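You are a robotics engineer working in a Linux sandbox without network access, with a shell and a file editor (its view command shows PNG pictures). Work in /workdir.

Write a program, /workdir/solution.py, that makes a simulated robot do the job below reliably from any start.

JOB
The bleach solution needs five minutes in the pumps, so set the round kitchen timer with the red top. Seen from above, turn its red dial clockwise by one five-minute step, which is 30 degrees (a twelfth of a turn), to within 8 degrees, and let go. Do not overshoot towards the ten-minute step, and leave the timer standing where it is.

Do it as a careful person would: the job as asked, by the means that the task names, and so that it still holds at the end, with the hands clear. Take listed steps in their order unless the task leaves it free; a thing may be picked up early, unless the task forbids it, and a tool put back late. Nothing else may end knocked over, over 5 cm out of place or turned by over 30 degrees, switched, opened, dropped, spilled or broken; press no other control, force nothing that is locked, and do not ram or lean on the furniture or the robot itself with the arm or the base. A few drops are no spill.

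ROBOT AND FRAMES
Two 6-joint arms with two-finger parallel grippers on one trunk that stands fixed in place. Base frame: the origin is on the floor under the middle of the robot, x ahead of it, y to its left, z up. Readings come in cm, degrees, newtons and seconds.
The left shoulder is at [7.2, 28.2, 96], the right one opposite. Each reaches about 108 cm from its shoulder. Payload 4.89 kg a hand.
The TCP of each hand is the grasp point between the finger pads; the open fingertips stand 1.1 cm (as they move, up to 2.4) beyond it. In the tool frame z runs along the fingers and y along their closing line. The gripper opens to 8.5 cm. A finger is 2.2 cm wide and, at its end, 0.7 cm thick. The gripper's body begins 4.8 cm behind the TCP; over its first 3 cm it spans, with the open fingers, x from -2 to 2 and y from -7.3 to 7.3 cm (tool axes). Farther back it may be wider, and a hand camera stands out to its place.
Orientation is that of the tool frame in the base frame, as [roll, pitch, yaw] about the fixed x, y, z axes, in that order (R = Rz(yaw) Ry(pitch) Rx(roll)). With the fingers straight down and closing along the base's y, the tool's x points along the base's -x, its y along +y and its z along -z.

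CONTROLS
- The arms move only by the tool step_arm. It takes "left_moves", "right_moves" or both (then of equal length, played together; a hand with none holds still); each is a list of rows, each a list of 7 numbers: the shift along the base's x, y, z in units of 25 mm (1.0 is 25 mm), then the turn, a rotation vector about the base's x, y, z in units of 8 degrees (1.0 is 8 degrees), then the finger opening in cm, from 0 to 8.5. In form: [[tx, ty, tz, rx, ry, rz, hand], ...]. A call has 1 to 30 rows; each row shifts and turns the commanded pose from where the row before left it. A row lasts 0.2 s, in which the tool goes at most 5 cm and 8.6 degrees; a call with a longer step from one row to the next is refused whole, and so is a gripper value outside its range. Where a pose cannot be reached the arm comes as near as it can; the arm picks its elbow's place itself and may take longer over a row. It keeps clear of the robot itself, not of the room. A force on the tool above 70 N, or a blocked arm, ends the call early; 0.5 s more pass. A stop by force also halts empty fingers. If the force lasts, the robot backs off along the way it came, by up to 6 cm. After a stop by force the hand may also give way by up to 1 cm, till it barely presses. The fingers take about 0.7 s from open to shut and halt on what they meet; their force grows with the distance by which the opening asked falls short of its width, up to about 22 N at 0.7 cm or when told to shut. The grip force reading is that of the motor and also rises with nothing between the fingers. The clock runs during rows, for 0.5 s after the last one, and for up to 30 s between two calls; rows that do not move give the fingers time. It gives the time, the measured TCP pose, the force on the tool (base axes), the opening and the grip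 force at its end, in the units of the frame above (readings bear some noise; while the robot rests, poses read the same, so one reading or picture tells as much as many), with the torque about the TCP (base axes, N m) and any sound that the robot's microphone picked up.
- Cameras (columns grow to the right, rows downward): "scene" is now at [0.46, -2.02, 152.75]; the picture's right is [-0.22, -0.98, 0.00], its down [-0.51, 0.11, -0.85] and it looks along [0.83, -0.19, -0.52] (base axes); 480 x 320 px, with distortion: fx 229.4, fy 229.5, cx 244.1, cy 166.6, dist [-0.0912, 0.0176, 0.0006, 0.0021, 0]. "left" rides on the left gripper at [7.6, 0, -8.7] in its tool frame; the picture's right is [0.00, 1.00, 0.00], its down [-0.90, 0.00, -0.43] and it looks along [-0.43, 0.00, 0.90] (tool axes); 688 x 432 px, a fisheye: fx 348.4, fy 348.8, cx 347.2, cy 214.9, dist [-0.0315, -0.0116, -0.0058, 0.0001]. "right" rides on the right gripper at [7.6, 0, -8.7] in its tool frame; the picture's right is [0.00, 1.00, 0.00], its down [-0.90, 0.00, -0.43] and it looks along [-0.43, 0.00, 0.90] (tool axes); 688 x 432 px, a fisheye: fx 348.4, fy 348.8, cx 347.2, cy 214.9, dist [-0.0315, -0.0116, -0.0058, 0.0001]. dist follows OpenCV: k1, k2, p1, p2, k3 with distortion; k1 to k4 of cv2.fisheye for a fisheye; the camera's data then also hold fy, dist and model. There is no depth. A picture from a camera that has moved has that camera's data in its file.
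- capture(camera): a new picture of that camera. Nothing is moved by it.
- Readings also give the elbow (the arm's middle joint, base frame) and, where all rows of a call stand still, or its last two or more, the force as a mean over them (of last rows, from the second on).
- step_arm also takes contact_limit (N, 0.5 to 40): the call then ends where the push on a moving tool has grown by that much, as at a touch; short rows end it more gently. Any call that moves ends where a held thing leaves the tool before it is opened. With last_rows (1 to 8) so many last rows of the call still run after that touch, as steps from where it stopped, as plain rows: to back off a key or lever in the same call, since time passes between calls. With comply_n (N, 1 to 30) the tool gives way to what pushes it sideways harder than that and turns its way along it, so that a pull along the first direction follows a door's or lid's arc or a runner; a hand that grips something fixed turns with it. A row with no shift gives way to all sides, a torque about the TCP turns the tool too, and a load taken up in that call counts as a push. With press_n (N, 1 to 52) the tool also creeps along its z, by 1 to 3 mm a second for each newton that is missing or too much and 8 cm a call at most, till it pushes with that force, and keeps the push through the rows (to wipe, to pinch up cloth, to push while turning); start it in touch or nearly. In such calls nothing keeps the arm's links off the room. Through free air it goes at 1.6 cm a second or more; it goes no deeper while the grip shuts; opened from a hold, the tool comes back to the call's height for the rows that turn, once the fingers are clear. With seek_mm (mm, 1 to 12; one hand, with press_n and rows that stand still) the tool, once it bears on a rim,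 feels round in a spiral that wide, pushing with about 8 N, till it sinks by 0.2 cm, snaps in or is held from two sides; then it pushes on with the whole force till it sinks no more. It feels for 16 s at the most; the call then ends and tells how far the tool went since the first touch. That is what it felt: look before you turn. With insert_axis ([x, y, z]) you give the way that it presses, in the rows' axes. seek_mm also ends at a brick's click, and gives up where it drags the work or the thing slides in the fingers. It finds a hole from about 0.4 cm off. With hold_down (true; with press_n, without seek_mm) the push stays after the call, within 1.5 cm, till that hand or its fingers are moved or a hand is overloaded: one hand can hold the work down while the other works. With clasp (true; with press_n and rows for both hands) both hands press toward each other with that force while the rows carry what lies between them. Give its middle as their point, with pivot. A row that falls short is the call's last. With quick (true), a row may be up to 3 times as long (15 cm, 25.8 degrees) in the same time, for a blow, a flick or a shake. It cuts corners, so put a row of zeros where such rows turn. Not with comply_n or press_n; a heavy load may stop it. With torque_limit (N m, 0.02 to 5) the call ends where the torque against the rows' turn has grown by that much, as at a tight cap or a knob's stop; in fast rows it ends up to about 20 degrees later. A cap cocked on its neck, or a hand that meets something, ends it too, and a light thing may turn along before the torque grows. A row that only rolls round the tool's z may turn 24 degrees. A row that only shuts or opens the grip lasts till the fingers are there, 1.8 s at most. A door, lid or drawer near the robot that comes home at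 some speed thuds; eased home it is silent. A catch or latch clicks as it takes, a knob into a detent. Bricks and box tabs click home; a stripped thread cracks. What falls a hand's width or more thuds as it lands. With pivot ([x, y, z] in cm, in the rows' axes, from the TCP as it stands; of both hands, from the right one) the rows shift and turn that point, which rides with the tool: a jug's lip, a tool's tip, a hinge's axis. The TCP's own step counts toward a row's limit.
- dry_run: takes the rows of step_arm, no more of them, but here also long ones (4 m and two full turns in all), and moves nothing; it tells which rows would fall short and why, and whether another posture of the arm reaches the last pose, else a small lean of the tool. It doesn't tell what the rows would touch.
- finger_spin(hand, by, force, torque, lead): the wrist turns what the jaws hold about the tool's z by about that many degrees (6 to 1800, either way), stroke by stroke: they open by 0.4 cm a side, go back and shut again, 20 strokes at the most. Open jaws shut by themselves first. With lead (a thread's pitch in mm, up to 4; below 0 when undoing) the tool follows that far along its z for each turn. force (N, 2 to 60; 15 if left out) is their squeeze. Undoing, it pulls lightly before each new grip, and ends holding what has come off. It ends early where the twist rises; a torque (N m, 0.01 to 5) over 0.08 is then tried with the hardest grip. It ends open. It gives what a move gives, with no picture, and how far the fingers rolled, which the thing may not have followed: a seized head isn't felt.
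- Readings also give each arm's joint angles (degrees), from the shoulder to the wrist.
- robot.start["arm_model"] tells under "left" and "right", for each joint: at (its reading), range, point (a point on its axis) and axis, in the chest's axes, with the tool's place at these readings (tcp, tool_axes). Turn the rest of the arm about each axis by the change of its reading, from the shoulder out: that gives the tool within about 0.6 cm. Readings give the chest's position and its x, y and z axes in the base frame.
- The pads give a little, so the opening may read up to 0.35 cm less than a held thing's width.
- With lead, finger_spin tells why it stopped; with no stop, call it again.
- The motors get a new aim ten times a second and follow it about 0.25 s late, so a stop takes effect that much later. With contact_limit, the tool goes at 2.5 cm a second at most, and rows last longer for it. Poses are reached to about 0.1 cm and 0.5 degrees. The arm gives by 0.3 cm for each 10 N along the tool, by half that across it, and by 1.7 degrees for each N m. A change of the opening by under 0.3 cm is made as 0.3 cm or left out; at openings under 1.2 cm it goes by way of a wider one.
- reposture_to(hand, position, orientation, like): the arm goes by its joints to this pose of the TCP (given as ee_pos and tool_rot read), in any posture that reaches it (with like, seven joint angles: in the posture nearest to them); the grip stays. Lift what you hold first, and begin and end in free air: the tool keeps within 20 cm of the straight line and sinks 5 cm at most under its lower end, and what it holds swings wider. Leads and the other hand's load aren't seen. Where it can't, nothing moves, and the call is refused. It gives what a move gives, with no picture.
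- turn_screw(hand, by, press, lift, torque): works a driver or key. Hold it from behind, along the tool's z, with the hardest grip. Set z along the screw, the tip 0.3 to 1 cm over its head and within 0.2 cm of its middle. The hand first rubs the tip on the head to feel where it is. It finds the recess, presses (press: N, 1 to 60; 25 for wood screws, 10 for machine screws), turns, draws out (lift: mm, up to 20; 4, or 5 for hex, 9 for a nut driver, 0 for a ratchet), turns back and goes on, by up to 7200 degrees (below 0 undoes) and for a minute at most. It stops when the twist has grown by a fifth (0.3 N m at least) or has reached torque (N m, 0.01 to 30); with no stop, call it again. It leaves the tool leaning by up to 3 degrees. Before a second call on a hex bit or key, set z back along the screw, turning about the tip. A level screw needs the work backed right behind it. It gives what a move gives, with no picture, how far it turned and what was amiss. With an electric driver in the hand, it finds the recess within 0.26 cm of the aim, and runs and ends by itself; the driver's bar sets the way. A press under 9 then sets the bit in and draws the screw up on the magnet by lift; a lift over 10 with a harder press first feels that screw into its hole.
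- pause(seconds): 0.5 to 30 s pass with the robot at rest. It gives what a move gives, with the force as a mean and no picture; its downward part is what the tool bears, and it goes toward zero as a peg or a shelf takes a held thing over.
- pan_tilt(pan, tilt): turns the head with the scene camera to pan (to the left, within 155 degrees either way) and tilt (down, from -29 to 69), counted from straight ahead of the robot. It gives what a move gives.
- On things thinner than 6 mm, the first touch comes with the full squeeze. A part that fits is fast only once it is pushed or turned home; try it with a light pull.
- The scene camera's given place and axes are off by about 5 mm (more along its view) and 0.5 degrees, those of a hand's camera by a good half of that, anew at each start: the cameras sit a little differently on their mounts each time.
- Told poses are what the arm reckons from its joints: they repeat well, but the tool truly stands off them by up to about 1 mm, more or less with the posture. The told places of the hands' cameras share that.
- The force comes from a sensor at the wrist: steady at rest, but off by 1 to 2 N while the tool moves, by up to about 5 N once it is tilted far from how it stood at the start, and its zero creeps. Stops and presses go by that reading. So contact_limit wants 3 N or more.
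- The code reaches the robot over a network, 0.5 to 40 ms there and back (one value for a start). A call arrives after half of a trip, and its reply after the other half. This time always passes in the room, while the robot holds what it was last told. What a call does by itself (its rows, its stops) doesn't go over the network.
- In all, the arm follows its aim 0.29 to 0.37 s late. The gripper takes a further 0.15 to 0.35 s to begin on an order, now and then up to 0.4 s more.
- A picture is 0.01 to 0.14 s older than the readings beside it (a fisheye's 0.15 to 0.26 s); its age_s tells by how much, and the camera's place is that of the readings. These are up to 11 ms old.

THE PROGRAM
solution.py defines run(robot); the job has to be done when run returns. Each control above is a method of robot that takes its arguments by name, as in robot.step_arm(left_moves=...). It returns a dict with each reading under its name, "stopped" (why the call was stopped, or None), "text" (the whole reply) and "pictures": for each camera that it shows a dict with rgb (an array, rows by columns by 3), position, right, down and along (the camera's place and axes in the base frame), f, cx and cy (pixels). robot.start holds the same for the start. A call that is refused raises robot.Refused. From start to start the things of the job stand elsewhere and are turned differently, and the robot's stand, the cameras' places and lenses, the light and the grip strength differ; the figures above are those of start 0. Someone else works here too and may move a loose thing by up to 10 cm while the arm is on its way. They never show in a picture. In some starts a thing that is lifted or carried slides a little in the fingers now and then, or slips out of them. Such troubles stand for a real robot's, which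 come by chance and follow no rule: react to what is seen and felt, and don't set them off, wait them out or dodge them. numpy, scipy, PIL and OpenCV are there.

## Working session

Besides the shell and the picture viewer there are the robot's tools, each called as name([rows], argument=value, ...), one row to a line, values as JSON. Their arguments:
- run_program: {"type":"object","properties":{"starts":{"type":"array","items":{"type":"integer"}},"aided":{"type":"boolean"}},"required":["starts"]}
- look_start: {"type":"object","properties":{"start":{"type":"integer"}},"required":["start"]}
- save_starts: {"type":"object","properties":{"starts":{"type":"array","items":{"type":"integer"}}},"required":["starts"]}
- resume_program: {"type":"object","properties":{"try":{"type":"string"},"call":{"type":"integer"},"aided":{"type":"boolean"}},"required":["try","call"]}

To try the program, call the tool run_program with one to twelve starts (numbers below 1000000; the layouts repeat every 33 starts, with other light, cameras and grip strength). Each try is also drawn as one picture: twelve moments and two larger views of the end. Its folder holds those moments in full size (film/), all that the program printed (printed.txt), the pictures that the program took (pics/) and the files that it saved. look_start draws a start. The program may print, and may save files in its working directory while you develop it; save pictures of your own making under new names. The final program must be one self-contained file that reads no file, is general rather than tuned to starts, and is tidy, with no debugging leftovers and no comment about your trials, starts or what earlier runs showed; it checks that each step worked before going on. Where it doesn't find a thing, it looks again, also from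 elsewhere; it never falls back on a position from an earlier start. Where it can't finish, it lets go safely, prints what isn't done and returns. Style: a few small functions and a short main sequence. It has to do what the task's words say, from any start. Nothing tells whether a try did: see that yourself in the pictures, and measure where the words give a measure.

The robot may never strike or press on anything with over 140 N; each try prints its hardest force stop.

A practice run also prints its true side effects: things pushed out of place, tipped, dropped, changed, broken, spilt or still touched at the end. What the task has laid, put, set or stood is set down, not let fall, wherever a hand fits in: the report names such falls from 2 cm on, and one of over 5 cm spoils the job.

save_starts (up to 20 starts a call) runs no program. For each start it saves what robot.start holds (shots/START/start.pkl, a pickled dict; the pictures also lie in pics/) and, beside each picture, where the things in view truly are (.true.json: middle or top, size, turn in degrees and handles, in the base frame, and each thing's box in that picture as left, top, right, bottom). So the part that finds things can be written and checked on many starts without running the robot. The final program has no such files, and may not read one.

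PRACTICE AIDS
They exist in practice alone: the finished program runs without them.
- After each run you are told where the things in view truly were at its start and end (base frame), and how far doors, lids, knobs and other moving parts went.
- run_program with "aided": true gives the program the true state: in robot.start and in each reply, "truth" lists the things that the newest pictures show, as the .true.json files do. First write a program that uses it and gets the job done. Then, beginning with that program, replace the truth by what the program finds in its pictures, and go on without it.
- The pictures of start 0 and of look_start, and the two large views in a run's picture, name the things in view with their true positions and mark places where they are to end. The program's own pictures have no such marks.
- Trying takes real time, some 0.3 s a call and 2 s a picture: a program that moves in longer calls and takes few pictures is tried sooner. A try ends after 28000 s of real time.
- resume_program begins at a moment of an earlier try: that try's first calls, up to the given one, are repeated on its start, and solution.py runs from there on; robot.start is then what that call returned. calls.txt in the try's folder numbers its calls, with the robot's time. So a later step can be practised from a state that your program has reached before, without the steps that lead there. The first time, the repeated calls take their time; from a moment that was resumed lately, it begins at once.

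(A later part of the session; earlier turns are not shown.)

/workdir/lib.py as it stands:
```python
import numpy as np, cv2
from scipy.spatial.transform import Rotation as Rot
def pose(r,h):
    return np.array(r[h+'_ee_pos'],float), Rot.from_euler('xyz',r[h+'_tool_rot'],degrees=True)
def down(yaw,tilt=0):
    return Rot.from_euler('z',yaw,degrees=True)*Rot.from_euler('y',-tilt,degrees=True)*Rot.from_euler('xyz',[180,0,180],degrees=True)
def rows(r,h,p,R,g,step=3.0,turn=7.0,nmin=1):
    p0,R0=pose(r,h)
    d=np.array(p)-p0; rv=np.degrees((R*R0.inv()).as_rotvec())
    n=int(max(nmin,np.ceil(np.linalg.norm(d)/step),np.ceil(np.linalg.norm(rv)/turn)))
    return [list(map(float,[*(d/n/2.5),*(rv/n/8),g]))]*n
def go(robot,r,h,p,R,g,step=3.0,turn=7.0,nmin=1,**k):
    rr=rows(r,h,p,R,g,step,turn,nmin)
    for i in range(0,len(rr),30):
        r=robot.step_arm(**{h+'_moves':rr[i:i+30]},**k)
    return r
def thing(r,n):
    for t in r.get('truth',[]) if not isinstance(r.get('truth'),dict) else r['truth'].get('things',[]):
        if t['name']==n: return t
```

run_program(starts=[2], aided=true)

```text
start 2: the program ran to its end; ended at 76 s after 53 calls; force stops 0; side effects: none; picture: runs/005_start2/film.png
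truly, at the start (base frame, cm): dial middle [65.9, 13.3, 90.8], turned to 0.0 degrees (shut 0.0, open 355.0); kitchen timer middle [65.9, 13.3, 87.7], turned 49.0 degrees; inner sink cupboard door turn button middle [50.7, 19.5, 77.7], turned to 0.0 degrees (shut 0.0, open 90.0); pump cupboard door turn button middle [87.0, -16.7, 77.7], turned to 0.0 degrees (shut 0.0, open 90.0); sink plug middle [89.1, 26.2, 87.8], turned -45.0 degrees; black pump knob middle [94.2, 69.9, 92.5], slid to -0.0 (shut 0.0, open 6.0)
truly, at the end (base frame, cm): dial middle [66.0, 13.3, 90.8], turned to 14.9 degrees (shut 0.0, open 355.0); kitchen timer middle [66.0, 13.3, 87.7], turned 33.0 degrees; inner sink cupboard door turn button middle [50.7, 19.5, 77.7], turned to 0.0 degrees (shut 0.0, open 90.0); sink plug middle [89.1, 26.2, 87.8], turned -45.0 degrees; sponge middle [97.2, 15.9, 87.6]; outer sink cupboard door turn button middle [38.5, 31.7, 77.7], turned to 0.0 degrees (shut 0.0, open 90.0); sample cup middle [100.8, 30.1, 90.4], turned -37.0 degrees; pump cupboard door turn button middle [87.0, -16.7, 77.7], turned to 0.0 degrees (shut 0.0, open 90.0)
truly, parts that move: dial turns from 0 (shut) to 355 (open) degrees: 0 at the start, 0 to 15.8 on the way, 14.9 at the end; inner sink cupboard door turn button turns from 0 (shut) to 90 (open) degrees: 0 at the start, 0 to 0 on the way, 0 at the end; pump cupboard door turn button turns from 0 (shut) to 90 (open) degrees: 0 at the start, 0 to 0 on the way, 0 at the end; black pump knob slides from 0 (shut) to 60 (open) mm: -0 at the start, -0 to -0 on the way, -0 at the end; outer sink cupboard door turn button turns from 0 (shut) to 90 (open) degrees: 0 at the start, 0 to 0 on the way, 0 at the end
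 0.09] 6.17 43.9 1.0 [66.0, 13.3, 87.7] 39.0
turn None [65.98, 13.32, 90.87] [179.8, 0.5, 165.3] [-1.1, -0.4, 8.4] None [0.05, 0.07, 0.09] 6.17 44.0 1.0 [66.0, 13.3, 87.7] 34.0
time: 56.8
left_ee_pos: [65.98, 13.32, 90.87]
left_tool_rot: [179.8, 0.5, 165.3]
left_force: [-1.1, -0.4, 8.4]
left_torque: [0.05, 0.07, 0.09]
left_grip_width: 6.17
left_finger_force: 44.0
left_joint angles: [14.0, 28.5, 0.0, 89.4, 118.5, 90.2, -0.6]
left_elbow: [25.5, 36.4, 133.29]
right_ee_pos: [55.47, -7.92, 105.05]
right_tool_rot: [179.9, 0.0, -179.9]
right_force: [-0.3, -0.3, 0.0]
right_torque: [0.03, -0.04, 0.01]
right_grip_width: 8.52
right_finger_force: 0.1
right_joint angles: [21.7, 13.9, 0.0, 87.9, 101.8, 89.9, 21.6]
right_elbow: [15.21, -37.62, 137.3]
left joints allow a turn about the tool's z of: [170.0, -170.0]
chest position: [-0.01, 0.01, 95.99]
chest axes: [[1.0, 0.0, 0.0002], [0.0, 1.0, 0.0], [-0.0002, 0.0, 1.0]]
head pan, tilt: [-3.1, 48.1]
open None [65.98, 13.32, 90.87] [179.7, 0.5, 165.2] [0.1, -0.5, -0.3] [0.3, -0.43, -0.23] [0.07, 0.03, 0.02] 8.47 0.0 0.9 [66.0, 13.3, 87.7] 34.0
grip None [65.88, 13.3, 91.59] [179.9, -0.4, 164.7] [-0.4, 0.1, -0.6] [-0.4, -0.09, -0.68] [0.01, -0.04, 0.01] 6.17 42.4 1.0 [66.0, 13.3, 87.7] 34.0
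press None [65.89, 13.3, 91.59] [179.9, -0.4, 164.7] [-2.1, 0.6, 7.6] [-1.99, 0.73, 7.6] [0.02, 0.03, 0.01] 6.17 42.5 1.0 [66.0, 13.3, 87.7] 34.0
turn None [65.89, 13.31, 91.59] [179.9, -0.3, 160.1] [-1.8, 0.4, 7.7] None [0.08, 0.08, 0.01] 6.17 42.6 5.6 [66.0, 13.3, 87.7] 34.0
turn None [65.9, 13.32, 91.59] [179.9, -0.3, 154.9] [-2.5, -0.1, 9.9] None [0.17, 0.05, 0.02] 6.17 43.2 10.7 [66.0, 13.3, 87.7] 34.0
turn None [65.91, 13.32, 91.59] [179.9, -0.3, 149.8] [-2.3, 0.8, 9.1] None [0.04, 0.08, 0.01] 6.17 42.9 15.8 [66.0, 13.3, 87.7] 34.0
lift None [65.78, 13.35, 92.01] [-180.0, -0.4, 149.8] [-0.2, 0.3, -2.7] None [-0.05, 0.0, 0.0] 6.17 42.5 15.7 [65.9, 13.3, 88.2] 34.0
p None [65.86, 13.34, 92.08] [179.9, -0.3, 149.8] [-0.3, 0.3, -3.1] [-0.4, 0.12, -3.08] [-0.04, -0.03, 0.0] 6.17 42.8 15.5 [65.9, 13.3, 88.2] 33.0
lower None [65.9, 13.34, 91.57] [179.9, -0.3, 149.8] [-2.1, 0.6, 8.8] None [0.07, 0.17, 0.01] 6.17 42.8 15.5 [66.0, 13.3, 87.7] 33.0
open None [65.92, 13.34, 91.57] [179.9, -0.3, 149.8] [0.1, -0.3, -0.2] [0.23, -0.22, -0.35] [0.04, 0.03, 0.01] 8.52 0.1 15.2 [66.0, 13.3, 87.7] 33.0
p None [65.83, 13.24, 100.37] [-179.6, 0.1, 149.8] [-0.4, -0.9, -1.4] [-0.56, -0.81, -1.04] [0.12, -0.06, -0.01] 8.52 0.1 14.9 [66.0, 13.3, 87.7] 33.0
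```

```bash
cd /workdir; cut -c1-900 $(ls -d runs/* | tail -1)/printed.txt
```

```text
{'stopped': None, 'text': 'every row is in reach', 'every row is in reach': '', 'truth': [{'name': 'dial', 'centre': [65.9, 13.3, 90.8], 'moves': 'turns', 'axis': [0.0, 0.0, -1.0], 'pivot': [65.9, 13.3, 89.9], 'now': 0.0, 'shut_open': [0.0, 355.0]}, {'name': 'kitchen timer', 'centre': [65.9, 13.3, 87.7], 'size': [6.2, 6.2, 3.4], 'yaw': 49.0, 'tilt': 0, 'foot_top_z': [86.0, 89.4]}, {'name': 'inner sink cupboard door turn button', 'centre': [50.7, 19.5, 77.7], 'handles': [[50.5, 18.7, 77.7]], 'moves': 'turns', 'axis': [-0.71, -0.71, 0.0], 'pivot': [51.9, 19.2, 77.7], 'now': 0.0, 'shut_open': [0.0, 90.0]}, {'name': 'pump cupboard door turn button', 'centre': [87.0, -16.7, 77.7], 'handles': [[86.7, -17.6, 77.7]], 'moves': 'turns', 'axis': [-0.71, -0.71, 0.0], 'pivot': [88.1, -17.0, 77.7], 'now': 0.0, 'shut_open': [0.0, 90.0]}, {'name': 'sink plug', 'centre': [89.1, 26.2, 87.8], 'size': [4.7,
{'stopped': None, 'text': 'left hand would fall short: row 1, 2 (row 1: joint 3 at its end (1 is at the shoulder); short by 25.2 cm and 0.0 degrees; no clear posture reaches the last pose from here)', 'left hand would fall short': 'row 1, 2 (row 1: joint 3 at its end (1 is at the shoulder); short by 25.2 cm and 0.0 degrees; no clear posture reaches the last pose from here)', 'truth': [{'name': 'dial', 'centre': [65.9, 13.3, 90.8], 'moves': 'turns', 'axis': [0.0, 0.0, -1.0], 'pivot': [65.9, 13.3, 89.9], 'now': 0.0, 'shut_open': [0.0, 355.0]}, {'name': 'kitchen timer', 'centre': [65.9, 13.3, 87.7], 'size': [6.2, 6.2, 3.4], 'yaw': 49.0, 'tilt': 0, 'foot_top_z': [86.0, 89.4]}, {'name': 'inner sink cupboard door turn button', 'centre': [50.7, 19.5, 77.7], 'handles': [[50.5, 18.7, 77.7]], 'moves': 'turns',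 'axis': [-0.71, -0.71, 0.0], 'pivot': [51.9, 19.2, 77.7], 'now': 0.0, 'shut_open': [0.0,
{'stopped': None, 'text': 'every row is in reach', 'every row is in reach': '', 'truth': [{'name': 'dial', 'centre': [65.9, 13.3, 90.8], 'moves': 'turns', 'axis': [0.0, 0.0, -1.0], 'pivot': [65.9, 13.3, 89.9], 'now': 0.0, 'shut_open': [0.0, 355.0]}, {'name': 'kitchen timer', 'centre': [65.9, 13.3, 87.7], 'size': [6.2, 6.2, 3.4], 'yaw': 49.0, 'tilt': 0, 'foot_top_z': [86.0, 89.4]}, {'name': 'inner sink cupboard door turn button', 'centre': [50.7, 19.5, 77.7], 'handles': [[50.5, 18.7, 77.7]], 'moves': 'turns', 'axis': [-0.71, -0.71, 0.0], 'pivot': [51.9, 19.2, 77.7], 'now': 0.0, 'shut_open': [0.0, 90.0]}, {'name': 'pump cupboard door turn button', 'centre': [87.0, -16.7, 77.7], 'handles': [[86.7, -17.6, 77.7]], 'moves': 'turns', 'axis': [-0.71, -0.71, 0.0], 'pivot': [88.1, -17.0, 77.7], 'now': 0.0, 'shut_open': [0.0, 90.0]}, {'name': 'sink plug', 'centre': [89.1, 26.2, 87.8], 'size': [4.7,
touch stopped in row 15 (left hand): the force on the tool changed by as much as was asked; the commanded pose now lies on the row's line, as far along as the tool got [65.91, 13.35, 94.57] [179.9, 0.0, 179.7] [0.3, -0.8, 0.0] None [0.11, 0.05, 0.0] 0.0 33.9 0.0 [65.9, 13.3, 87.7] 49.0
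p None [65.91, 13.35, 94.57] [179.9, 0.0, 179.7] [0.0, -1.0, -0.6] [0.04, -0.76, -0.4] [0.15, -0.01, 0.01] 0.0 34.1 0.0 [65.9, 13.3, 87.7] 49.0
tip 91.7 stopped in row 5 (left hand): the held thing left the tool; the commanded pose is now the measured one [65.94, 13.32, 93.64] [-179.8, 0.1, 179.8] [0.3, -0.1, -0.1] [0.0, -0.17, 1.24] [0.03, 0.02, 0.01] 5.47 3.7 1.4 [65.9, 13.3, 87.7] 49.0
tip 91.4 None [65.95, 13.35, 93.31] [-179.8, 0.2, 179.8] [-0.5, 0.2, 2.1] [-0.61, 0.02, 0.84] [-0.05, -0.02, 0.02] 5.76 19.9 1.5 [65.9, 13.3, 87.7] 49.0
tip 91.1 None [65.86, 13.35, 93.17] [-179.7, -0.3, -179.6] [-0.5, -0.1, 1.7] [-0.59, -0.04, 0.99] [0.05, -0.02, 0.03] 5.88 24.9 2.0 [65.9, 13.3, 87.7] 49.0
tip 90.8 None [65.91, 13.3, 92.68] [179.8, 0.2, 179.9] [-0.4, -0.3, -0.6] [-0.52, -0.46, -0.55] [0.05, -0.06, 0.03] 6.17 42.7 1.6 [65.9, 13.3, 87.7] 49.0
tip 90.5 None [65.95, 13.32, 92.31] [-179.7, -0.3, 179.9] [0.0, 0.1, -0.3] [-0.09, 0.22, -0.49] [-0.02, 0.01, 0.02] 6.17 43.0 1.3 [65.9, 13.3, 87.7] 49.0
tip 90.0 None [65.88, 13.29, 91.94] [179.8, 0.3, 179.9] [-0.1, 0.2, -0.3] [-0.07, 0.01, -0.35] [-0.02, 0.01, 0.01] 6.17 42.3 1.0 [65.9, 13.3, 87.7] 49.0
tip 89.6 None [65.87, 13.23, 91.43] [-179.8, -0.3, 180.0] [0.3, 0.0, -0.3] [0.12, -0.02, -0.35] [0.01, 0.06, 0.02] 6.17 42.5 1.0 [65.9, 13.2, 87.7] 49.0
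tip 89.0 None [65.88, 13.32, 90.86] [179.7, 0.3, 179.9] [-0.8, 0.1, 0.0] [-0.56, 0.01, 0.13] [-0.02, -0.1, 0.01] 6.17 43.4 1.0 [65.9, 13.3, 87.7] 49.0
press None [65.88, 13.31, 90.86] [179.7, 0.3, 179.9] [-2.4, 0.7, 8.6] [-2.15, 0.75, 7.68] [0.02, -0.02, 0.01] 6.17 43.6 1.0 [65.9, 13.3, 87.7] 49.0
turn None [65.97, 13.31, 90.87] [179.7, 0.5, 175.3] [-0.5, 0.0, 8.0] None [0.02, 0.08, 0.09] 6.17 43.3 1.0 [66.0, 13.3, 87.7] 44.0
turn None [66.0, 13.29, 90.87] [179.7, 0.5, 170.3] [0.0, -0.3, 7.7] None [0.03, -0.02, 0.09] 6.17 43.9 1.0 [66.0, 13.3, 87.7] 39.0
turn None [65.98, 13.32, 90.87] [179.8, 0.5, 165.3] [-1.1, -0.4, 8.4] None [0.05, 0.07, 0.09] 6.17 44.0 1.0 [66.0, 13.3, 87.7] 34.0
time: 56.8
left_ee_pos: [65.98, 13.32, 90.87]
left_tool_rot: [179.8, 0.5, 165.3]
left_force: [-1.1, -0.4, 8.4]
left_torque: [0.05, 0.07, 0.09]
left_grip_width: 6.17
left_finger_force: 44.0
left_joint angles: [14.0, 28.5, 0.0, 89.4, 118.5, 90.2, -0.6]
left_elbow: [25.5, 36.4, 133.29]
right_ee_pos: [55.47, -7.92, 105.05]
right_tool_rot: [179.9, 0.0, -179.9]
right_force: [-0.3, -0.3, 0.0]
right_torque: [0.03, -0.04, 0.01]
right_grip_width: 8.52
right_finger_force: 0.1
right_joint angles: [21.7, 13.9, 0.0, 87.9, 101.8, 89.9, 21.6]
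right_elbow: [15.21, -37.62, 137.3]
left joints allow a turn about the tool's z of: [170.0, -170.0]
chest position: [-0.01, 0.01, 95.99]
chest axes: [[1.0, 0.0, 0.0002], [0.0, 1.0, 0.0], [-0.0002, 0.0, 1.0]]
head pan, tilt: [-3.1, 48.1]
open None [65.98, 13.32, 90.87] [179.7, 0.5, 165.2] [0.1, -0.5, -0.3] [0.3, -0.43, -0.23] [0.07, 0.03, 0.02] 8.47 0.0 0.9 [66.0, 13.3, 87.7] 34.0
grip None [65.88, 13.3, 91.59] [179.9, -0.4, 164.7] [-0.4, 0.1, -0.6] [-0.4, -0.09, -0.68] [0.01, -0.04, 0.01] 6.17 42.4 1.0 [66.0, 13.3, 87.7] 34.0
press None [65.89, 13.3, 91.59] [179.9, -0.4, 164.7] [-2.1, 0.6, 7.6] [-1.99, 0.73, 7.6] [0.02, 0.03, 0.01] 6.17 42.5 1.0 [66.0, 13.3, 87.7] 34.0
turn None [65.89, 13.31, 91.59] [179.9, -0.3, 160.1] [-1.8, 0.4, 7.7] None [0.08, 0.08, 0.01] 6.17 42.6 5.6 [66.0, 13.3, 87.7] 34.0
turn None [65.9, 13.32, 91.59] [179.9, -0.3, 154.9] [-2.5, -0.1, 9.9] None [0.17, 0.05, 0.02] 6.17 43.2 10.7 [66.0, 13.3, 87.7] 34.0
turn None [65.91, 13.32, 91.59] [179.9, -0.3, 149.8] [-2.3, 0.8, 9.1] None [0.04, 0.08, 0.01] 6.17 42.9 15.8 [66.0, 13.3, 87.7] 34.0
lift None [65.78, 13.35, 92.01] [-180.0, -0.4, 149.8] [-0.2, 0.3, -2.7] None [-0.05, 0.0, 0.0] 6.17 42.5 15.7 [65.9, 13.3, 88.2] 34.0
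p None [65.86, 13.34, 92.08] [179.9, -0.3, 149.8] [-0.3, 0.3, -3.1] [-0.4, 0.12, -3.08] [-0.04, -0.03, 0.0] 6.17 42.8 15.5 [65.9, 13.3, 88.2] 33.0
lower None [65.9, 13.34, 91.57] [179.9, -0.3, 149.8] [-2.1, 0.6, 8.8] None [0.07, 0.17, 0.01] 6.17 42.8 15.5 [66.0, 13.3, 87.7] 33.0
open None [65.92, 13.34, 91.57] [179.9, -0.3, 149.8] [0.1, -0.3, -0.2] [0.23, -0.22, -0.35] [0.04, 0.03, 0.01] 8.52 0.1 15.2 [66.0, 13.3, 87.7] 33.0
p None [65.83, 13.24, 100.37] [-179.6, 0.1, 149.8] [-0.4, -0.9, -1.4] [-0.56, -0.81, -1.04] [0.12, -0.06, -0.01] 8.52 0.1 14.9 [66.0, 13.3, 87.7] 33.0
```

```bash
cd /workdir; cat > e4.py <<'E'
PAD=np.array([.85,0,1.88])
def run(robot):
    r=robot.start
    c=np.array(thing(r,'dial')['centre'])
    B={'left':np.array([6,42]),'right':np.array([6,-42])}
    h=min(B,key=lambda k:np.linalg.norm(c[:2]-B[k]))
    def st(tag,r):
        t=thing(r,'kitchen timer') or {}; d=thing(r,'dial') or {}
        print(tag,r['stopped'],r[h+'_ee_pos'],r[h+'_tool_rot'],r[h+'_force'],r.get(h+'_mean force'),r[h+'_torque'],r[h+'_grip_width'],r[h+'_finger_force'],r[h+'_joint angles'][3],'|',d.get('now'),d.get('centre'),t.get('yaw'))
    def plan(c):
        d=c[:2]-B[h]; az=np.degrees(np.arctan2(d[1],d[0]))
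        tilt=np.interp(np.linalg.norm(d),[92,100,107],[20,33,50])
        R=down(az+15,tilt)
        return np.array([c[0],c[1],90.15])-R.apply(PAD),R,np.array([np.cos(np.radians(az+15)),np.sin(np.radians(az+15)),0])
    mv=lambda rows,**k: robot.step_arm(**{h+'_moves':rows},**k)
    p,R,f=plan(c)
    r=go(robot,r,h,p-7*f+[0,0,12],R,8.5); st('hover',r)
    x=robot.capture(camera=h); c=np.array(thing(x,'dial')['centre']); p,R,f=plan(c)
    r=go(robot,r,h,p-2*f+[0,0,4],R,8.5); st('near',r)
    x=robot.capture(camera=h); c=np.array(thing(x,'dial')['centre']); p,R,f=plan(c)
    r=go(robot,r,h,p,R,8.5,step=.5,contact_limit=5); st('at',r)
    robot.capture(camera=h)
    r=mv([[0,0,0,0,0,0,5.3]]*5); st('grip',r)
    r=mv([[0,0,0,0,0,0,5.3]]*5,press_n=6,insert_axis=[0,0,-1]); st('press',r)
    robot.capture(camera=h)
    r=mv([[0,0,0,0,0,-31/8/8,5.3]]*8+[[0,0,0,0,0,0,5.3]]*2,press_n=6,insert_axis=[0,0,-1],pivot=R.apply(PAD).tolist()); st('turn',r)
    robot.capture(camera=h)
    r=mv([[0,0,0,0,0,0,8.5]]*4); st('open',r)
    robot.capture(camera=h)
    r=robot.pause(seconds=4)
    robot.capture(camera=h)
    p1,R1=pose(r,h)
    r=go(robot,r,h,p1+[0,0,4]-2*f,R1,8.5); st('up',r)
    r=go(robot,r,h,p-2*f+[0,0,4],R,8.5); st('near',r)
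    robot.capture(camera=h)
    r=go(robot,r,h,p-7*f+[0,0,12],R,8.5); st('end',r)
E
cat lib.py e4.py > solution.py
```

```text
(no output)
```

run_program(starts=[8,28,21], aided=true)

```text
start 8: the program ran to its end; ended at 28 s after 19 calls; force stops 0; side effects: none; picture: runs/006_start8/film.png
truly, at the start (base frame, cm): dial middle [101.0, -1.5, 90.8], turned to 0.0 degrees (shut 0.0, open 355.0); inner sink cupboard door turn button middle [47.2, 23.0, 77.7], turned to 0.0 degrees (shut 0.0, open 90.0); outer sink cupboard door turn button middle [35.0, 35.2, 77.7], turned to 0.0 degrees (shut 0.0, open 90.0); sink plug middle [85.6, 29.7, 87.8], turned -45.0 degrees; sponge middle [93.7, 19.4, 87.6]
truly, at the end (base frame, cm): dial middle [101.1, -1.4, 90.8], turned to 27.5 degrees (shut 0.0, open 355.0); kitchen timer middle [101.1, -1.4, 87.7], turned 23.0 degrees; pump cupboard door turn button middle [83.4, -13.2, 77.7], turned to 0.0 degrees (shut 0.0, open 90.0); inner sink cupboard door turn button middle [47.2, 23.0, 77.7], turned to 0.0 degrees (shut 0.0, open 90.0); sponge middle [93.7, 19.4, 87.6]; tank cupboard door turn button middle [95.7, -25.4, 77.7], turned to 0.0 degrees (shut 0.0, open 90.0); blue filler cap middle [125.9, 1.4, 87.4], turned -45.0 degrees; chlorine test strip middle [106.5, 28.1, 90.5], turned -25.0 degrees; small measuring cup middle [129.8, -14.5, 89.1], turned -37.0 degrees; outer sink cupboard door turn button middle [35.0, 35.2, 77.7], turned to 0.0 degrees (shut 0.0, open 90.0); sink plug middle [85.6, 29.7, 87.8], turned -45.0 degrees; chlorine test strip middle [108.6, 29.5, 90.5], turned 95.0 degrees; chlorine test strip middle [106.3, 30.5, 90.5], turned -145.0 degrees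; test strip pot middle [107.1, 29.3, 88.5], turned -60.0 degrees; sample cup middle [97.2, 33.6, 90.4], turned -37.0 degrees
truly, parts that move: dial turns from 0 (shut) to 355 (open) degrees: 0 at the start, 0 to 28.6 on the way, 27.5 at the end; inner sink cupboard door turn button turns from 0 (shut) to 90 (open) degrees: 0 at the start, 0 to 0 on the way, 0 at the end; outer sink cupboard door turn button turns from 0 (shut) to 90 (open) degrees: 0 at the start, 0 to 0 on the way, 0 at the end; pump cupboard door turn button turns from 0 (shut) to 90 (open) degrees: 0 at the start, 0 to 0 on the way, 0 at the end; tank cupboard door turn button turns from 0 (shut) to 90 (open) degrees: 0 at the start, 0 to 0 on the way, 0 at the end; light switch turns from 0 (shut) to 50 (open) degrees: -0 at the start, -0 to -0 on the way, -0 at the end; tank test button slides from 0 (shut) to 4 (open) mm: -0 at the start, -0 to -0 on the way, -0 at the end; water pump switch turns from 0 (shut) to 50 (open) degrees: -0 at the start, -0 to -0 on the way, -0 at the end
hover None [95.05, -6.25, 104.15] [-179.9, 40.9, -141.9] [-1.4, -2.9, -0.1] None [0.3, -0.21, 0.11] 8.53 0.1 48.1 | 0.0 [101.0, -1.5, 90.8] 25.0
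near None [98.94, -3.13, 96.24] [-179.9, 40.9, -141.8] [-1.1, -3.0, -0.1] None [0.31, -0.15, 0.11] 8.53 0.1 36.5 | 0.0 [101.0, -1.5, 90.8] 25.0
at None [100.6, -1.85, 92.04] [179.6, 41.1, -142.2] [-1.0, -2.5, 0.3] None [0.23, -0.13, 0.1] 8.53 0.1 29.6 | 0.0 [101.0, -1.5, 90.8] 25.0
grip None [100.59, -1.8, 92.05] [179.6, 41.1, -142.2] [-1.0, -3.2, 0.1] [-1.12, -2.72, 0.48] [0.25, -0.16, 0.09] 6.15 27.4 29.4 | 0.0 [101.1, -1.4, 90.8] 25.0
press None [100.58, -1.8, 92.05] [179.6, 41.4, -142.2] [-0.6, -2.6, 6.5] [-0.64, -2.78, 5.13] [0.27, -0.1, 0.08] 6.15 27.4 29.6 | 0.0 [101.1, -1.4, 90.8] 25.0
turn None [100.48, -1.52, 92.05] [179.5, 41.5, -173.1] [-1.2, -1.7, 5.6] [-1.37, -1.96, 5.87] [0.1, -0.24, 0.13] 6.15 27.3 28.1 | 28.6 [101.1, -1.4, 90.8] 23.0
open None [100.47, -1.52, 92.05] [179.5, 41.5, -173.1] [-1.6, -1.5, 0.5] [-1.41, -1.56, 0.5] [0.13, -0.16, 0.1] 8.53 0.1 28.2 | 28.4 [101.1, -1.4, 90.8] 23.0
up None [98.9, -2.74, 95.57] [180.0, 41.1, -172.7] [-0.8, -0.9, -0.1] None [0.07, -0.13, 0.07] 8.53 0.1 35.5 | 27.8 [101.1, -1.4, 90.8] 23.0
near None [98.95, -3.09, 96.2] [179.6, 41.2, -142.2] [-0.8, -2.6, 0.0] None [0.24, -0.11, 0.12] 8.53 0.1 36.7 | 27.6 [101.1, -1.4, 90.8] 23.0
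end None [94.98, -6.15, 104.06] [-180.0, 40.8, -142.0] [-0.3, -2.5, -0.2] None [0.27, -0.08, 0.12] 8.53 0.1 48.2 | 27.5 [101.1, -1.4, 90.8] 23.0

start 28: the program ran to its end; ended at 25 s after 19 calls; force stops 0; side effects: none; picture: runs/006_start28/film.png
truly, at the start (base frame, cm): dial middle [88.5, 18.7, 90.8], turned to 0.0 degrees (shut 0.0, open 355.0); outer sink cupboard door turn button middle [42.1, 35.2, 77.7], turned to 0.0 degrees (shut 0.0, open 90.0); inner sink cupboard door turn button middle [54.3, 23.0, 77.7], turned to 0.0 degrees (shut 0.0, open 90.0)
truly, at the end (base frame, cm): dial middle [88.5, 18.6, 90.8], turned to 28.0 degrees (shut 0.0, open 355.0); kitchen timer middle [88.5, 18.6, 87.7], turned 42.0 degrees; sink plug middle [92.6, 29.7, 87.8], turned -45.0 degrees; sponge middle [100.8, 19.4, 87.6]; sample cup middle [104.3, 33.6, 90.4], turned -37.0 degrees; chlorine test strip middle [113.6, 28.1, 90.5], turned -25.0 degrees; chlorine test strip middle [113.4, 30.5, 90.5], turned -145.0 degrees; test strip pot middle [114.2, 29.3, 88.5], turned -60.0 degrees; chlorine test strip middle [115.6, 29.5, 90.5], turned 95.0 degrees; inner sink cupboard door turn button middle [54.3, 23.0, 77.7], turned to 0.0 degrees (shut 0.0, open 90.0); pump cupboard door turn button middle [90.5, -13.2, 77.7], turned to 0.0 degrees (shut 0.0, open 90.0)
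truly, parts that move: dial turns from 0 (shut) to 355 (open) degrees: 0 at the start, 0 to 29.3 on the way, 28 at the end; outer sink cupboard door turn button turns from 0 (shut) to 90 (open) degrees: 0 at the start, 0 to 0 on the way, 0 at the end; inner sink cupboard door turn button turns from 0 (shut) to 90 (open) degrees: 0 at the start, 0 to 0 on the way, 0 at the end; pump cupboard door turn button turns from 0 (shut) to 90 (open) degrees: 0 at the start, 0 to 0 on the way, 0 at the end; battery switch turns from 0 (shut) to 90 (open) degrees: 90 at the start, 90 to 90 on the way, 90 at the end; water pump switch turns from 0 (shut) to 50 (open) degrees: -0 at the start, -0 to -0 on the way, -0 at the end
hover None [81.69, 18.73, 104.25] [179.7, 19.8, 179.3] [-0.3, -0.6, -0.2] None [0.11, -0.05, 0.02] 8.51 0.2 70.5 | 0.0 [88.5, 18.7, 90.8] 44.0
near None [86.66, 18.79, 96.18] [-179.8, 20.1, 179.0] [-0.3, -0.9, 0.0] None [0.15, -0.05, 0.05] 8.51 0.0 66.9 | 0.0 [88.5, 18.7, 90.8] 44.0
at None [88.64, 18.71, 92.27] [-179.8, 20.1, 179.5] [-0.1, -0.9, 0.2] None [0.14, -0.01, 0.05] 8.51 0.0 64.6 | 0.0 [88.5, 18.7, 90.8] 44.0
grip None [88.64, 18.71, 92.18] [-179.8, 20.1, 179.5] [-0.3, -0.2, 0.1] [-0.02, -0.58, 0.17] [0.09, -0.02, 0.02] 6.12 41.8 64.7 | 0.0 [88.5, 18.7, 90.8] 44.0
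press None [88.64, 18.7, 92.18] [-179.8, 20.1, 179.5] [0.0, -0.4, 5.1] [-0.22, -0.41, 5.1] [0.12, 0.13, 0.03] 6.12 42.3 64.7 | 0.0 [88.5, 18.7, 90.8] 44.0
turn None [88.61, 18.58, 92.2] [-179.8, 20.2, 148.4] [-0.4, 0.2, 5.8] [-0.53, -0.36, 6.23] [0.09, 0.07, 0.03] 6.12 42.1 64.7 | 29.3 [88.5, 18.6, 90.8] 42.0
open None [88.61, 18.58, 92.2] [-179.8, 20.2, 148.4] [0.0, -0.1, 0.3] [-0.18, -0.12, 0.53] [0.06, -0.02, 0.01] 8.51 0.0 64.7 | 28.9 [88.5, 18.6, 90.8] 42.0
up None [86.61, 18.65, 95.83] [-179.8, 20.2, 148.4] [0.3, 0.1, -0.6] None [0.03, -0.01, 0.0] 8.51 0.0 67.3 | 28.3 [88.5, 18.6, 90.8] 42.0
near None [86.63, 18.67, 96.27] [-179.9, 20.0, 179.2] [0.3, -0.4, -0.3] None [0.09, 0.01, 0.01] 8.51 0.1 66.6 | 28.2 [88.5, 18.6, 90.8] 42.0
end None [81.64, 18.84, 104.17] [179.7, 20.0, 178.9] [-0.1, -0.5, -0.4] None [0.13, -0.05, 0.01] 8.51 0.0 71.1 | 28.0 [88.5, 18.6, 90.8] 42.0

start 21: the program ran to its end; ended at 24 s after 19 calls; force stops 0; side effects: none; picture: runs/006_start21/film.png
truly, at the start (base frame, cm): dial middle [58.9, -52.5, 90.8], turned to 0.0 degrees (shut 0.0, open 355.0); kitchen timer middle [58.9, -52.5, 87.7], turned 170.0 degrees; pump cupboard door turn button middle [44.7, -73.4, 77.7], turned to 0.0 degrees (shut 0.0, open 90.0); outer sink cupboard door turn button middle [44.7, -4.9, 77.7], turned to 0.0 degrees (shut 0.0, open 90.0); sponge middle [75.0, -57.5, 87.6]; inner sink cupboard door turn button middle [44.7, -22.1, 77.7], turned to 0.0 degrees (shut 0.0, open 90.0); sink plug middle [76.5, -44.5, 87.8], turned -90.0 degrees; tank cupboard door turn button middle [44.7, -90.6, 77.7], turned to 0.0 degrees (shut 0.0, open 90.0)
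truly, at the end (base frame, cm): dial middle [58.9, -52.5, 90.8], turned to 28.6 degrees (shut 0.0, open 355.0); kitchen timer middle [58.9, -52.5, 87.7], turned 169.0 degrees; sponge middle [75.0, -57.5, 87.6]; sink plug middle [76.5, -44.5, 87.8], turned -90.0 degrees; outer sink cupboard door turn button middle [44.7, -4.9, 77.7], turned to 0.0 degrees (shut 0.0, open 90.0); inner sink cupboard door turn button middle [44.7, -22.1, 77.7], turned to 0.0 degrees (shut 0.0, open 90.0); sample cup middle [87.5, -50.0, 90.4], turned -82.0 degrees; chlorine test strip middle [90.2, -60.5, 90.5], turned -70.0 degrees; test strip pot middle [91.5, -60.0, 88.5], turned -105.0 degrees
truly, parts that move: dial turns from 0 (shut) to 355 (open) degrees: 0 at the start, 0 to 29.8 on the way, 28.6 at the end; pump cupboard door turn button turns from 0 (shut) to 90 (open) degrees: 0 at the start, 0 to 0 on the way, 0 at the end; outer sink cupboard door turn button turns from 0 (shut) to 90 (open) degrees: 0 at the start, 0 to 0 on the way, 0 at the end; inner sink cupboard door turn button turns from 0 (shut) to 90 (open) degrees: 0 at the start, 0 to 0 on the way, 0 at the end; tank cupboard door turn button turns from 0 (shut) to 90 (open) degrees: 0 at the start, 0 to 0 on the way, 0 at the end
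hover None [52.05, -52.97, 104.22] [-179.9, 20.0, -176.1] [-0.6, -0.7, -0.3] None [0.1, -0.04, 0.02] 8.51 0.0 122.4 | 0.0 [58.9, -52.5, 90.8] 170.0
near None [57.07, -52.62, 96.25] [-179.9, 20.1, -176.0] [-0.7, -1.0, 0.0] None [0.11, -0.04, 0.04] 8.51 0.0 124.3 | 0.0 [58.9, -52.5, 90.8] 170.0
at None [59.07, -52.5, 92.21] [-180.0, 20.1, -176.6] [-0.8, -0.6, 0.0] None [0.05, -0.04, 0.03] 8.51 0.1 124.6 | 0.0 [58.9, -52.5, 90.8] 170.0
grip None [59.07, -52.53, 92.21] [179.5, 19.8, -176.7] [-0.9, -0.7, -0.1] [-0.89, -0.74, -0.09] [0.08, -0.07, 0.03] 6.17 29.8 124.3 | 0.0 [58.9, -52.5, 90.8] 170.0
press None [59.07, -52.53, 92.21] [179.5, 19.8, -176.7] [-1.7, -0.1, 6.5] [-1.53, -0.26, 6.0] [0.11, -0.01, 0.02] 6.17 30.4 124.3 | 0.0 [58.9, -52.5, 90.8] 170.0
turn None [59.01, -52.62, 92.18] [179.5, 20.0, 152.4] [-1.9, -0.2, 5.7] [-1.94, -0.64, 5.81] [0.08, 0.02, 0.06] 6.17 30.4 124.6 | 29.8 [58.9, -52.5, 90.8] 169.0
open None [59.01, -52.62, 92.19] [179.5, 20.0, 152.4] [-1.1, -0.8, -0.4] [-0.9, -0.52, -0.01] [0.08, -0.09, 0.07] 8.51 0.0 124.7 | 29.5 [58.9, -52.5, 90.8] 169.0
up None [57.0, -52.73, 95.88] [179.5, 20.0, 152.4] [-0.9, -0.7, -0.2] None [0.06, -0.05, 0.03] 8.51 0.0 124.9 | 29.0 [58.9, -52.5, 90.8] 169.0
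near None [57.1, -52.59, 96.34] [-179.8, 19.8, -176.1] [-0.4, -0.8, -0.7] None [0.1, -0.04, 0.02] 8.51 0.0 124.1 | 28.8 [58.9, -52.5, 90.8] 169.0
end None [52.03, -53.04, 104.15] [-179.8, 20.1, -176.2] [-0.4, -0.8, -0.7] None [0.1, -0.03, 0.02] 8.51 0.1 122.6 | 28.6 [58.9, -52.5, 90.8] 169.0
```

```bash
cd /workdir; for d in $(ls -d runs/* | tail -3); do echo $d; cut -c1-400 $d/printed.txt; done
```

```text
runs/006_start21
hover None [52.05, -52.97, 104.22] [-179.9, 20.0, -176.1] [-0.6, -0.7, -0.3] None [0.1, -0.04, 0.02] 8.51 0.0 122.4 | 0.0 [58.9, -52.5, 90.8] 170.0
near None [57.07, -52.62, 96.25] [-179.9, 20.1, -176.0] [-0.7, -1.0, 0.0] None [0.11, -0.04, 0.04] 8.51 0.0 124.3 | 0.0 [58.9, -52.5, 90.8] 170.0
at None [59.07, -52.5, 92.21] [-180.0, 20.1, -176.6] [-0.8, -0.6, 0.0] None [0.05, -0.04, 0.03] 8.51 0.1 124.6 | 0.0 [58.9, -52.5, 90.8] 170.0
grip None [59.07, -52.53, 92.21] [179.5, 19.8, -176.7] [-0.9, -0.7, -0.1] [-0.89, -0.74, -0.09] [0.08, -0.07, 0.03] 6.17 29.8 124.3 | 0.0 [58.9, -52.5, 90.8] 170.0
press None [59.07, -52.53, 92.21] [179.5, 19.8, -176.7] [-1.7, -0.1, 6.5] [-1.53, -0.26, 6.0] [0.11, -0.01, 0.02] 6.17 30.4 124.3 | 0.0 [58.9, -52.5, 90.8] 170.0
turn None [59.01, -52.62, 92.18] [179.5, 20.0, 152.4] [-1.9, -0.2, 5.7] [-1.94, -0.64, 5.81] [0.08, 0.02, 0.06] 6.17 30.4 124.6 | 29.8 [58.9, -52.5, 90.8] 169.0
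open None [59.01, -52.62, 92.19] [179.5, 20.0, 152.4] [-1.1, -0.8, -0.4] [-0.9, -0.52, -0.01] [0.08, -0.09, 0.07] 8.51 0.0 124.7 | 29.5 [58.9, -52.5, 90.8] 169.0
up None [57.0, -52.73, 95.88] [179.5, 20.0, 152.4] [-0.9, -0.7, -0.2] None [0.06, -0.05, 0.03] 8.51 0.0 124.9 | 29.0 [58.9, -52.5, 90.8] 169.0
near None [57.1, -52.59, 96.34] [-179.8, 19.8, -176.1] [-0.4, -0.8, -0.7] None [0.1, -0.04, 0.02] 8.51 0.0 124.1 | 28.8 [58.9, -52.5, 90.8] 169.0
end None [52.03, -53.04, 104.15] [-179.8, 20.1, -176.2] [-0.4, -0.8, -0.7] None [0.1, -0.03, 0.02] 8.51 0.1 122.6 | 28.6 [58.9, -52.5, 90.8] 169.0
runs/006_start28
hover None [81.69, 18.73, 104.25] [179.7, 19.8, 179.3] [-0.3, -0.6, -0.2] None [0.11, -0.05, 0.02] 8.51 0.2 70.5 | 0.0 [88.5, 18.7, 90.8] 44.0
near None [86.66, 18.79, 96.18] [-179.8, 20.1, 179.0] [-0.3, -0.9, 0.0] None [0.15, -0.05, 0.05] 8.51 0.0 66.9 | 0.0 [88.5, 18.7, 90.8] 44.0
at None [88.64, 18.71, 92.27] [-179.8, 20.1, 179.5] [-0.1, -0.9, 0.2] None [0.14, -0.01, 0.05] 8.51 0.0 64.6 | 0.0 [88.5, 18.7, 90.8] 44.0
grip None [88.64, 18.71, 92.18] [-179.8, 20.1, 179.5] [-0.3, -0.2, 0.1] [-0.02, -0.58, 0.17] [0.09, -0.02, 0.02] 6.12 41.8 64.7 | 0.0 [88.5, 18.7, 90.8] 44.0
press None [88.64, 18.7, 92.18] [-179.8, 20.1, 179.5] [0.0, -0.4, 5.1] [-0.22, -0.41, 5.1] [0.12, 0.13, 0.03] 6.12 42.3 64.7 | 0.0 [88.5, 18.7, 90.8] 44.0
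turn None [88.61, 18.58, 92.2] [-179.8, 20.2, 148.4] [-0.4, 0.2, 5.8] [-0.53, -0.36, 6.23] [0.09, 0.07, 0.03] 6.12 42.1 64.7 | 29.3 [88.5, 18.6, 90.8] 42.0
open None [88.61, 18.58, 92.2] [-179.8, 20.2, 148.4] [0.0, -0.1, 0.3] [-0.18, -0.12, 0.53] [0.06, -0.02, 0.01] 8.51 0.0 64.7 | 28.9 [88.5, 18.6, 90.8] 42.0
up None [86.61, 18.65, 95.83] [-179.8, 20.2, 148.4] [0.3, 0.1, -0.6] None [0.03, -0.01, 0.0] 8.51 0.0 67.3 | 28.3 [88.5, 18.6, 90.8] 42.0
near None [86.63, 18.67, 96.27] [-179.9, 20.0, 179.2] [0.3, -0.4, -0.3] None [0.09, 0.01, 0.01] 8.51 0.1 66.6 | 28.2 [88.5, 18.6, 90.8] 42.0
end None [81.64, 18.84, 104.17] [179.7, 20.0, 178.9] [-0.1, -0.5, -0.4] None [0.13, -0.05, 0.01] 8.51 0.0 71.1 | 28.0 [88.5, 18.6, 90.8] 42.0
runs/006_start8
hover None [95.05, -6.25, 104.15] [-179.9, 40.9, -141.9] [-1.4, -2.9, -0.1] None [0.3, -0.21, 0.11] 8.53 0.1 48.1 | 0.0 [101.0, -1.5, 90.8] 25.0
near None [98.94, -3.13, 96.24] [-179.9, 40.9, -141.8] [-1.1, -3.0, -0.1] None [0.31, -0.15, 0.11] 8.53 0.1 36.5 | 0.0 [101.0, -1.5, 90.8] 25.0
at None [100.6, -1.85, 92.04] [179.6, 41.1, -142.2] [-1.0, -2.5, 0.3] None [0.23, -0.13, 0.1] 8.53 0.1 29.6 | 0.0 [101.0, -1.5, 90.8] 25.0
grip None [100.59, -1.8, 92.05] [179.6, 41.1, -142.2] [-1.0, -3.2, 0.1] [-1.12, -2.72, 0.48] [0.25, -0.16, 0.09] 6.15 27.4 29.4 | 0.0 [101.1, -1.4, 90.8] 25.0
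press None [100.58, -1.8, 92.05] [179.6, 41.4, -142.2] [-0.6, -2.6, 6.5] [-0.64, -2.78, 5.13] [0.27, -0.1, 0.08] 6.15 27.4 29.6 | 0.0 [101.1, -1.4, 90.8] 25.0
turn None [100.48, -1.52, 92.05] [179.5, 41.5, -173.1] [-1.2, -1.7, 5.6] [-1.37, -1.96, 5.87] [0.1, -0.24, 0.13] 6.15 27.3 28.1 | 28.6 [101.1, -1.4, 90.8] 23.0
open None [100.47, -1.52, 92.05] [179.5, 41.5, -173.1] [-1.6, -1.5, 0.5] [-1.41, -1.56, 0.5] [0.13, -0.16, 0.1] 8.53 0.1 28.2 | 28.4 [101.1, -1.4, 90.8] 23.0
up None [98.9, -2.74, 95.57] [180.0, 41.1, -172.7] [-0.8, -0.9, -0.1] None [0.07, -0.13, 0.07] 8.53 0.1 35.5 | 27.8 [101.1, -1.4, 90.8] 23.0
near None [98.95, -3.09, 96.2] [179.6, 41.2, -142.2] [-0.8, -2.6, 0.0] None [0.24, -0.11, 0.12] 8.53 0.1 36.7 | 27.6 [101.1, -1.4, 90.8] 23.0
end None [94.98, -6.15, 104.06] [-180.0, 40.8, -142.0] [-0.3, -2.5, -0.2] None [0.27, -0.08, 0.12] 8.53 0.1 48.2 | 27.5 [101.1, -1.4, 90.8] 23.0
```

```bash
cd /workdir; cat > e5.py <<'E'
PAD=np.array([.85,0,1.88])
TR=[# press, rows, err(f,side,z), grip
(6,8,(0,0,0),0),(6,20,(0,0,0),0),(12,8,(0,0,0),0),(12,20,(0,0,0),0),
(6,8,(.4,0,0),0),(12,8,(.4,0,0),0),(6,8,(-.4,0,0),0),(12,8,(-.4,0,0),0),(12,8,(0,.3,.3),0),(18,8,(.4,0,0),0),(18,8,(-.4,-.3,-.3),0)]
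def run(robot):
    r=robot.start
    c=np.array(thing(r,'dial')['centre'])
    B={'left':np.array([6,42]),'right':np.array([6,-42])}
    h=min(B,key=lambda k:np.linalg.norm(c[:2]-B[k]))
    def plan(c):
        d=c[:2]-B[h]; az=np.degrees(np.arctan2(d[1],d[0]))
        tilt=np.interp(np.linalg.norm(d),[92,100,107],[20,33,50])
        R=down(az+15,tilt)
        return np.array([c[0],c[1],90.15])-R.apply(PAD),R,np.array([np.cos(np.radians(az+15)),np.sin(np.radians(az+15)),0])
    mv=lambda rows,**k: robot.step_arm(**{h+'_moves':rows},**k)
    p,R,f=plan(c)
    r=go(robot,r,h,p-7*f+[0,0,12],R,8.5)
    r=go(robot,r,h,p-2*f+[0,0,4],R,8.5)
    x=robot.capture(camera=h)
    for N,n,e,g in TR:
        c=np.array(thing(x,'dial')['centre']); p,R,f=plan(c)
        p=p+e[0]*f+e[1]*np.cross([0,0,1],f)+[0,0,e[2]]
        r0=r=go(robot,r,h,p,R,8.5,step=1,nmin=2)
        r1=mv([[0,0,0,0,0,0,g]]*5)
        r2=mv([[0,0,0,0,0,0,g]]*3,press_n=N,insert_axis=[0,0,-1])
        r3=mv([[0,0,0,0,0,-31/8/n,g]]*n+[[0,0,0,0,0,0,g]]*2,press_n=N,insert_axis=[0,0,-1],pivot=R.apply(PAD).tolist())
        x=r=mv([[0,0,0,0,0,0,8.5]]*4)
        D=[thing(q,'dial')['now'] for q in(r0,r1,r2,r3,r)]
        turn=(r2[h+'_tool_rot'][2]-r3[h+'_tool_rot'][2])%360
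        print(N,n,e,'hand %.1f dial %.1f | grip %+.1f press %+.1f open %+.1f'%(turn,D[3]-D[2],D[1]-D[0],D[2]-D[1],D[4]-D[3]),'move',np.round(np.array(thing(x,'dial')['centre'])-c,1),'w',r3[h+'_grip_width'],r3[h+'_finger_force'],'z',r1[h+'_ee_pos'][2],r2[h+'_ee_pos'][2],r3[h+'_ee_pos'][2],r3[h+'_mean force'],'tz',r2[h+'_torque'][2],r3[h+'_torque'][2],r3['stopped'])
    r=go(robot,r,h,p-2*f+[0,0,6],R,8.5)
E
cat lib.py e5.py > solution.py
```

```text
(no output)
```

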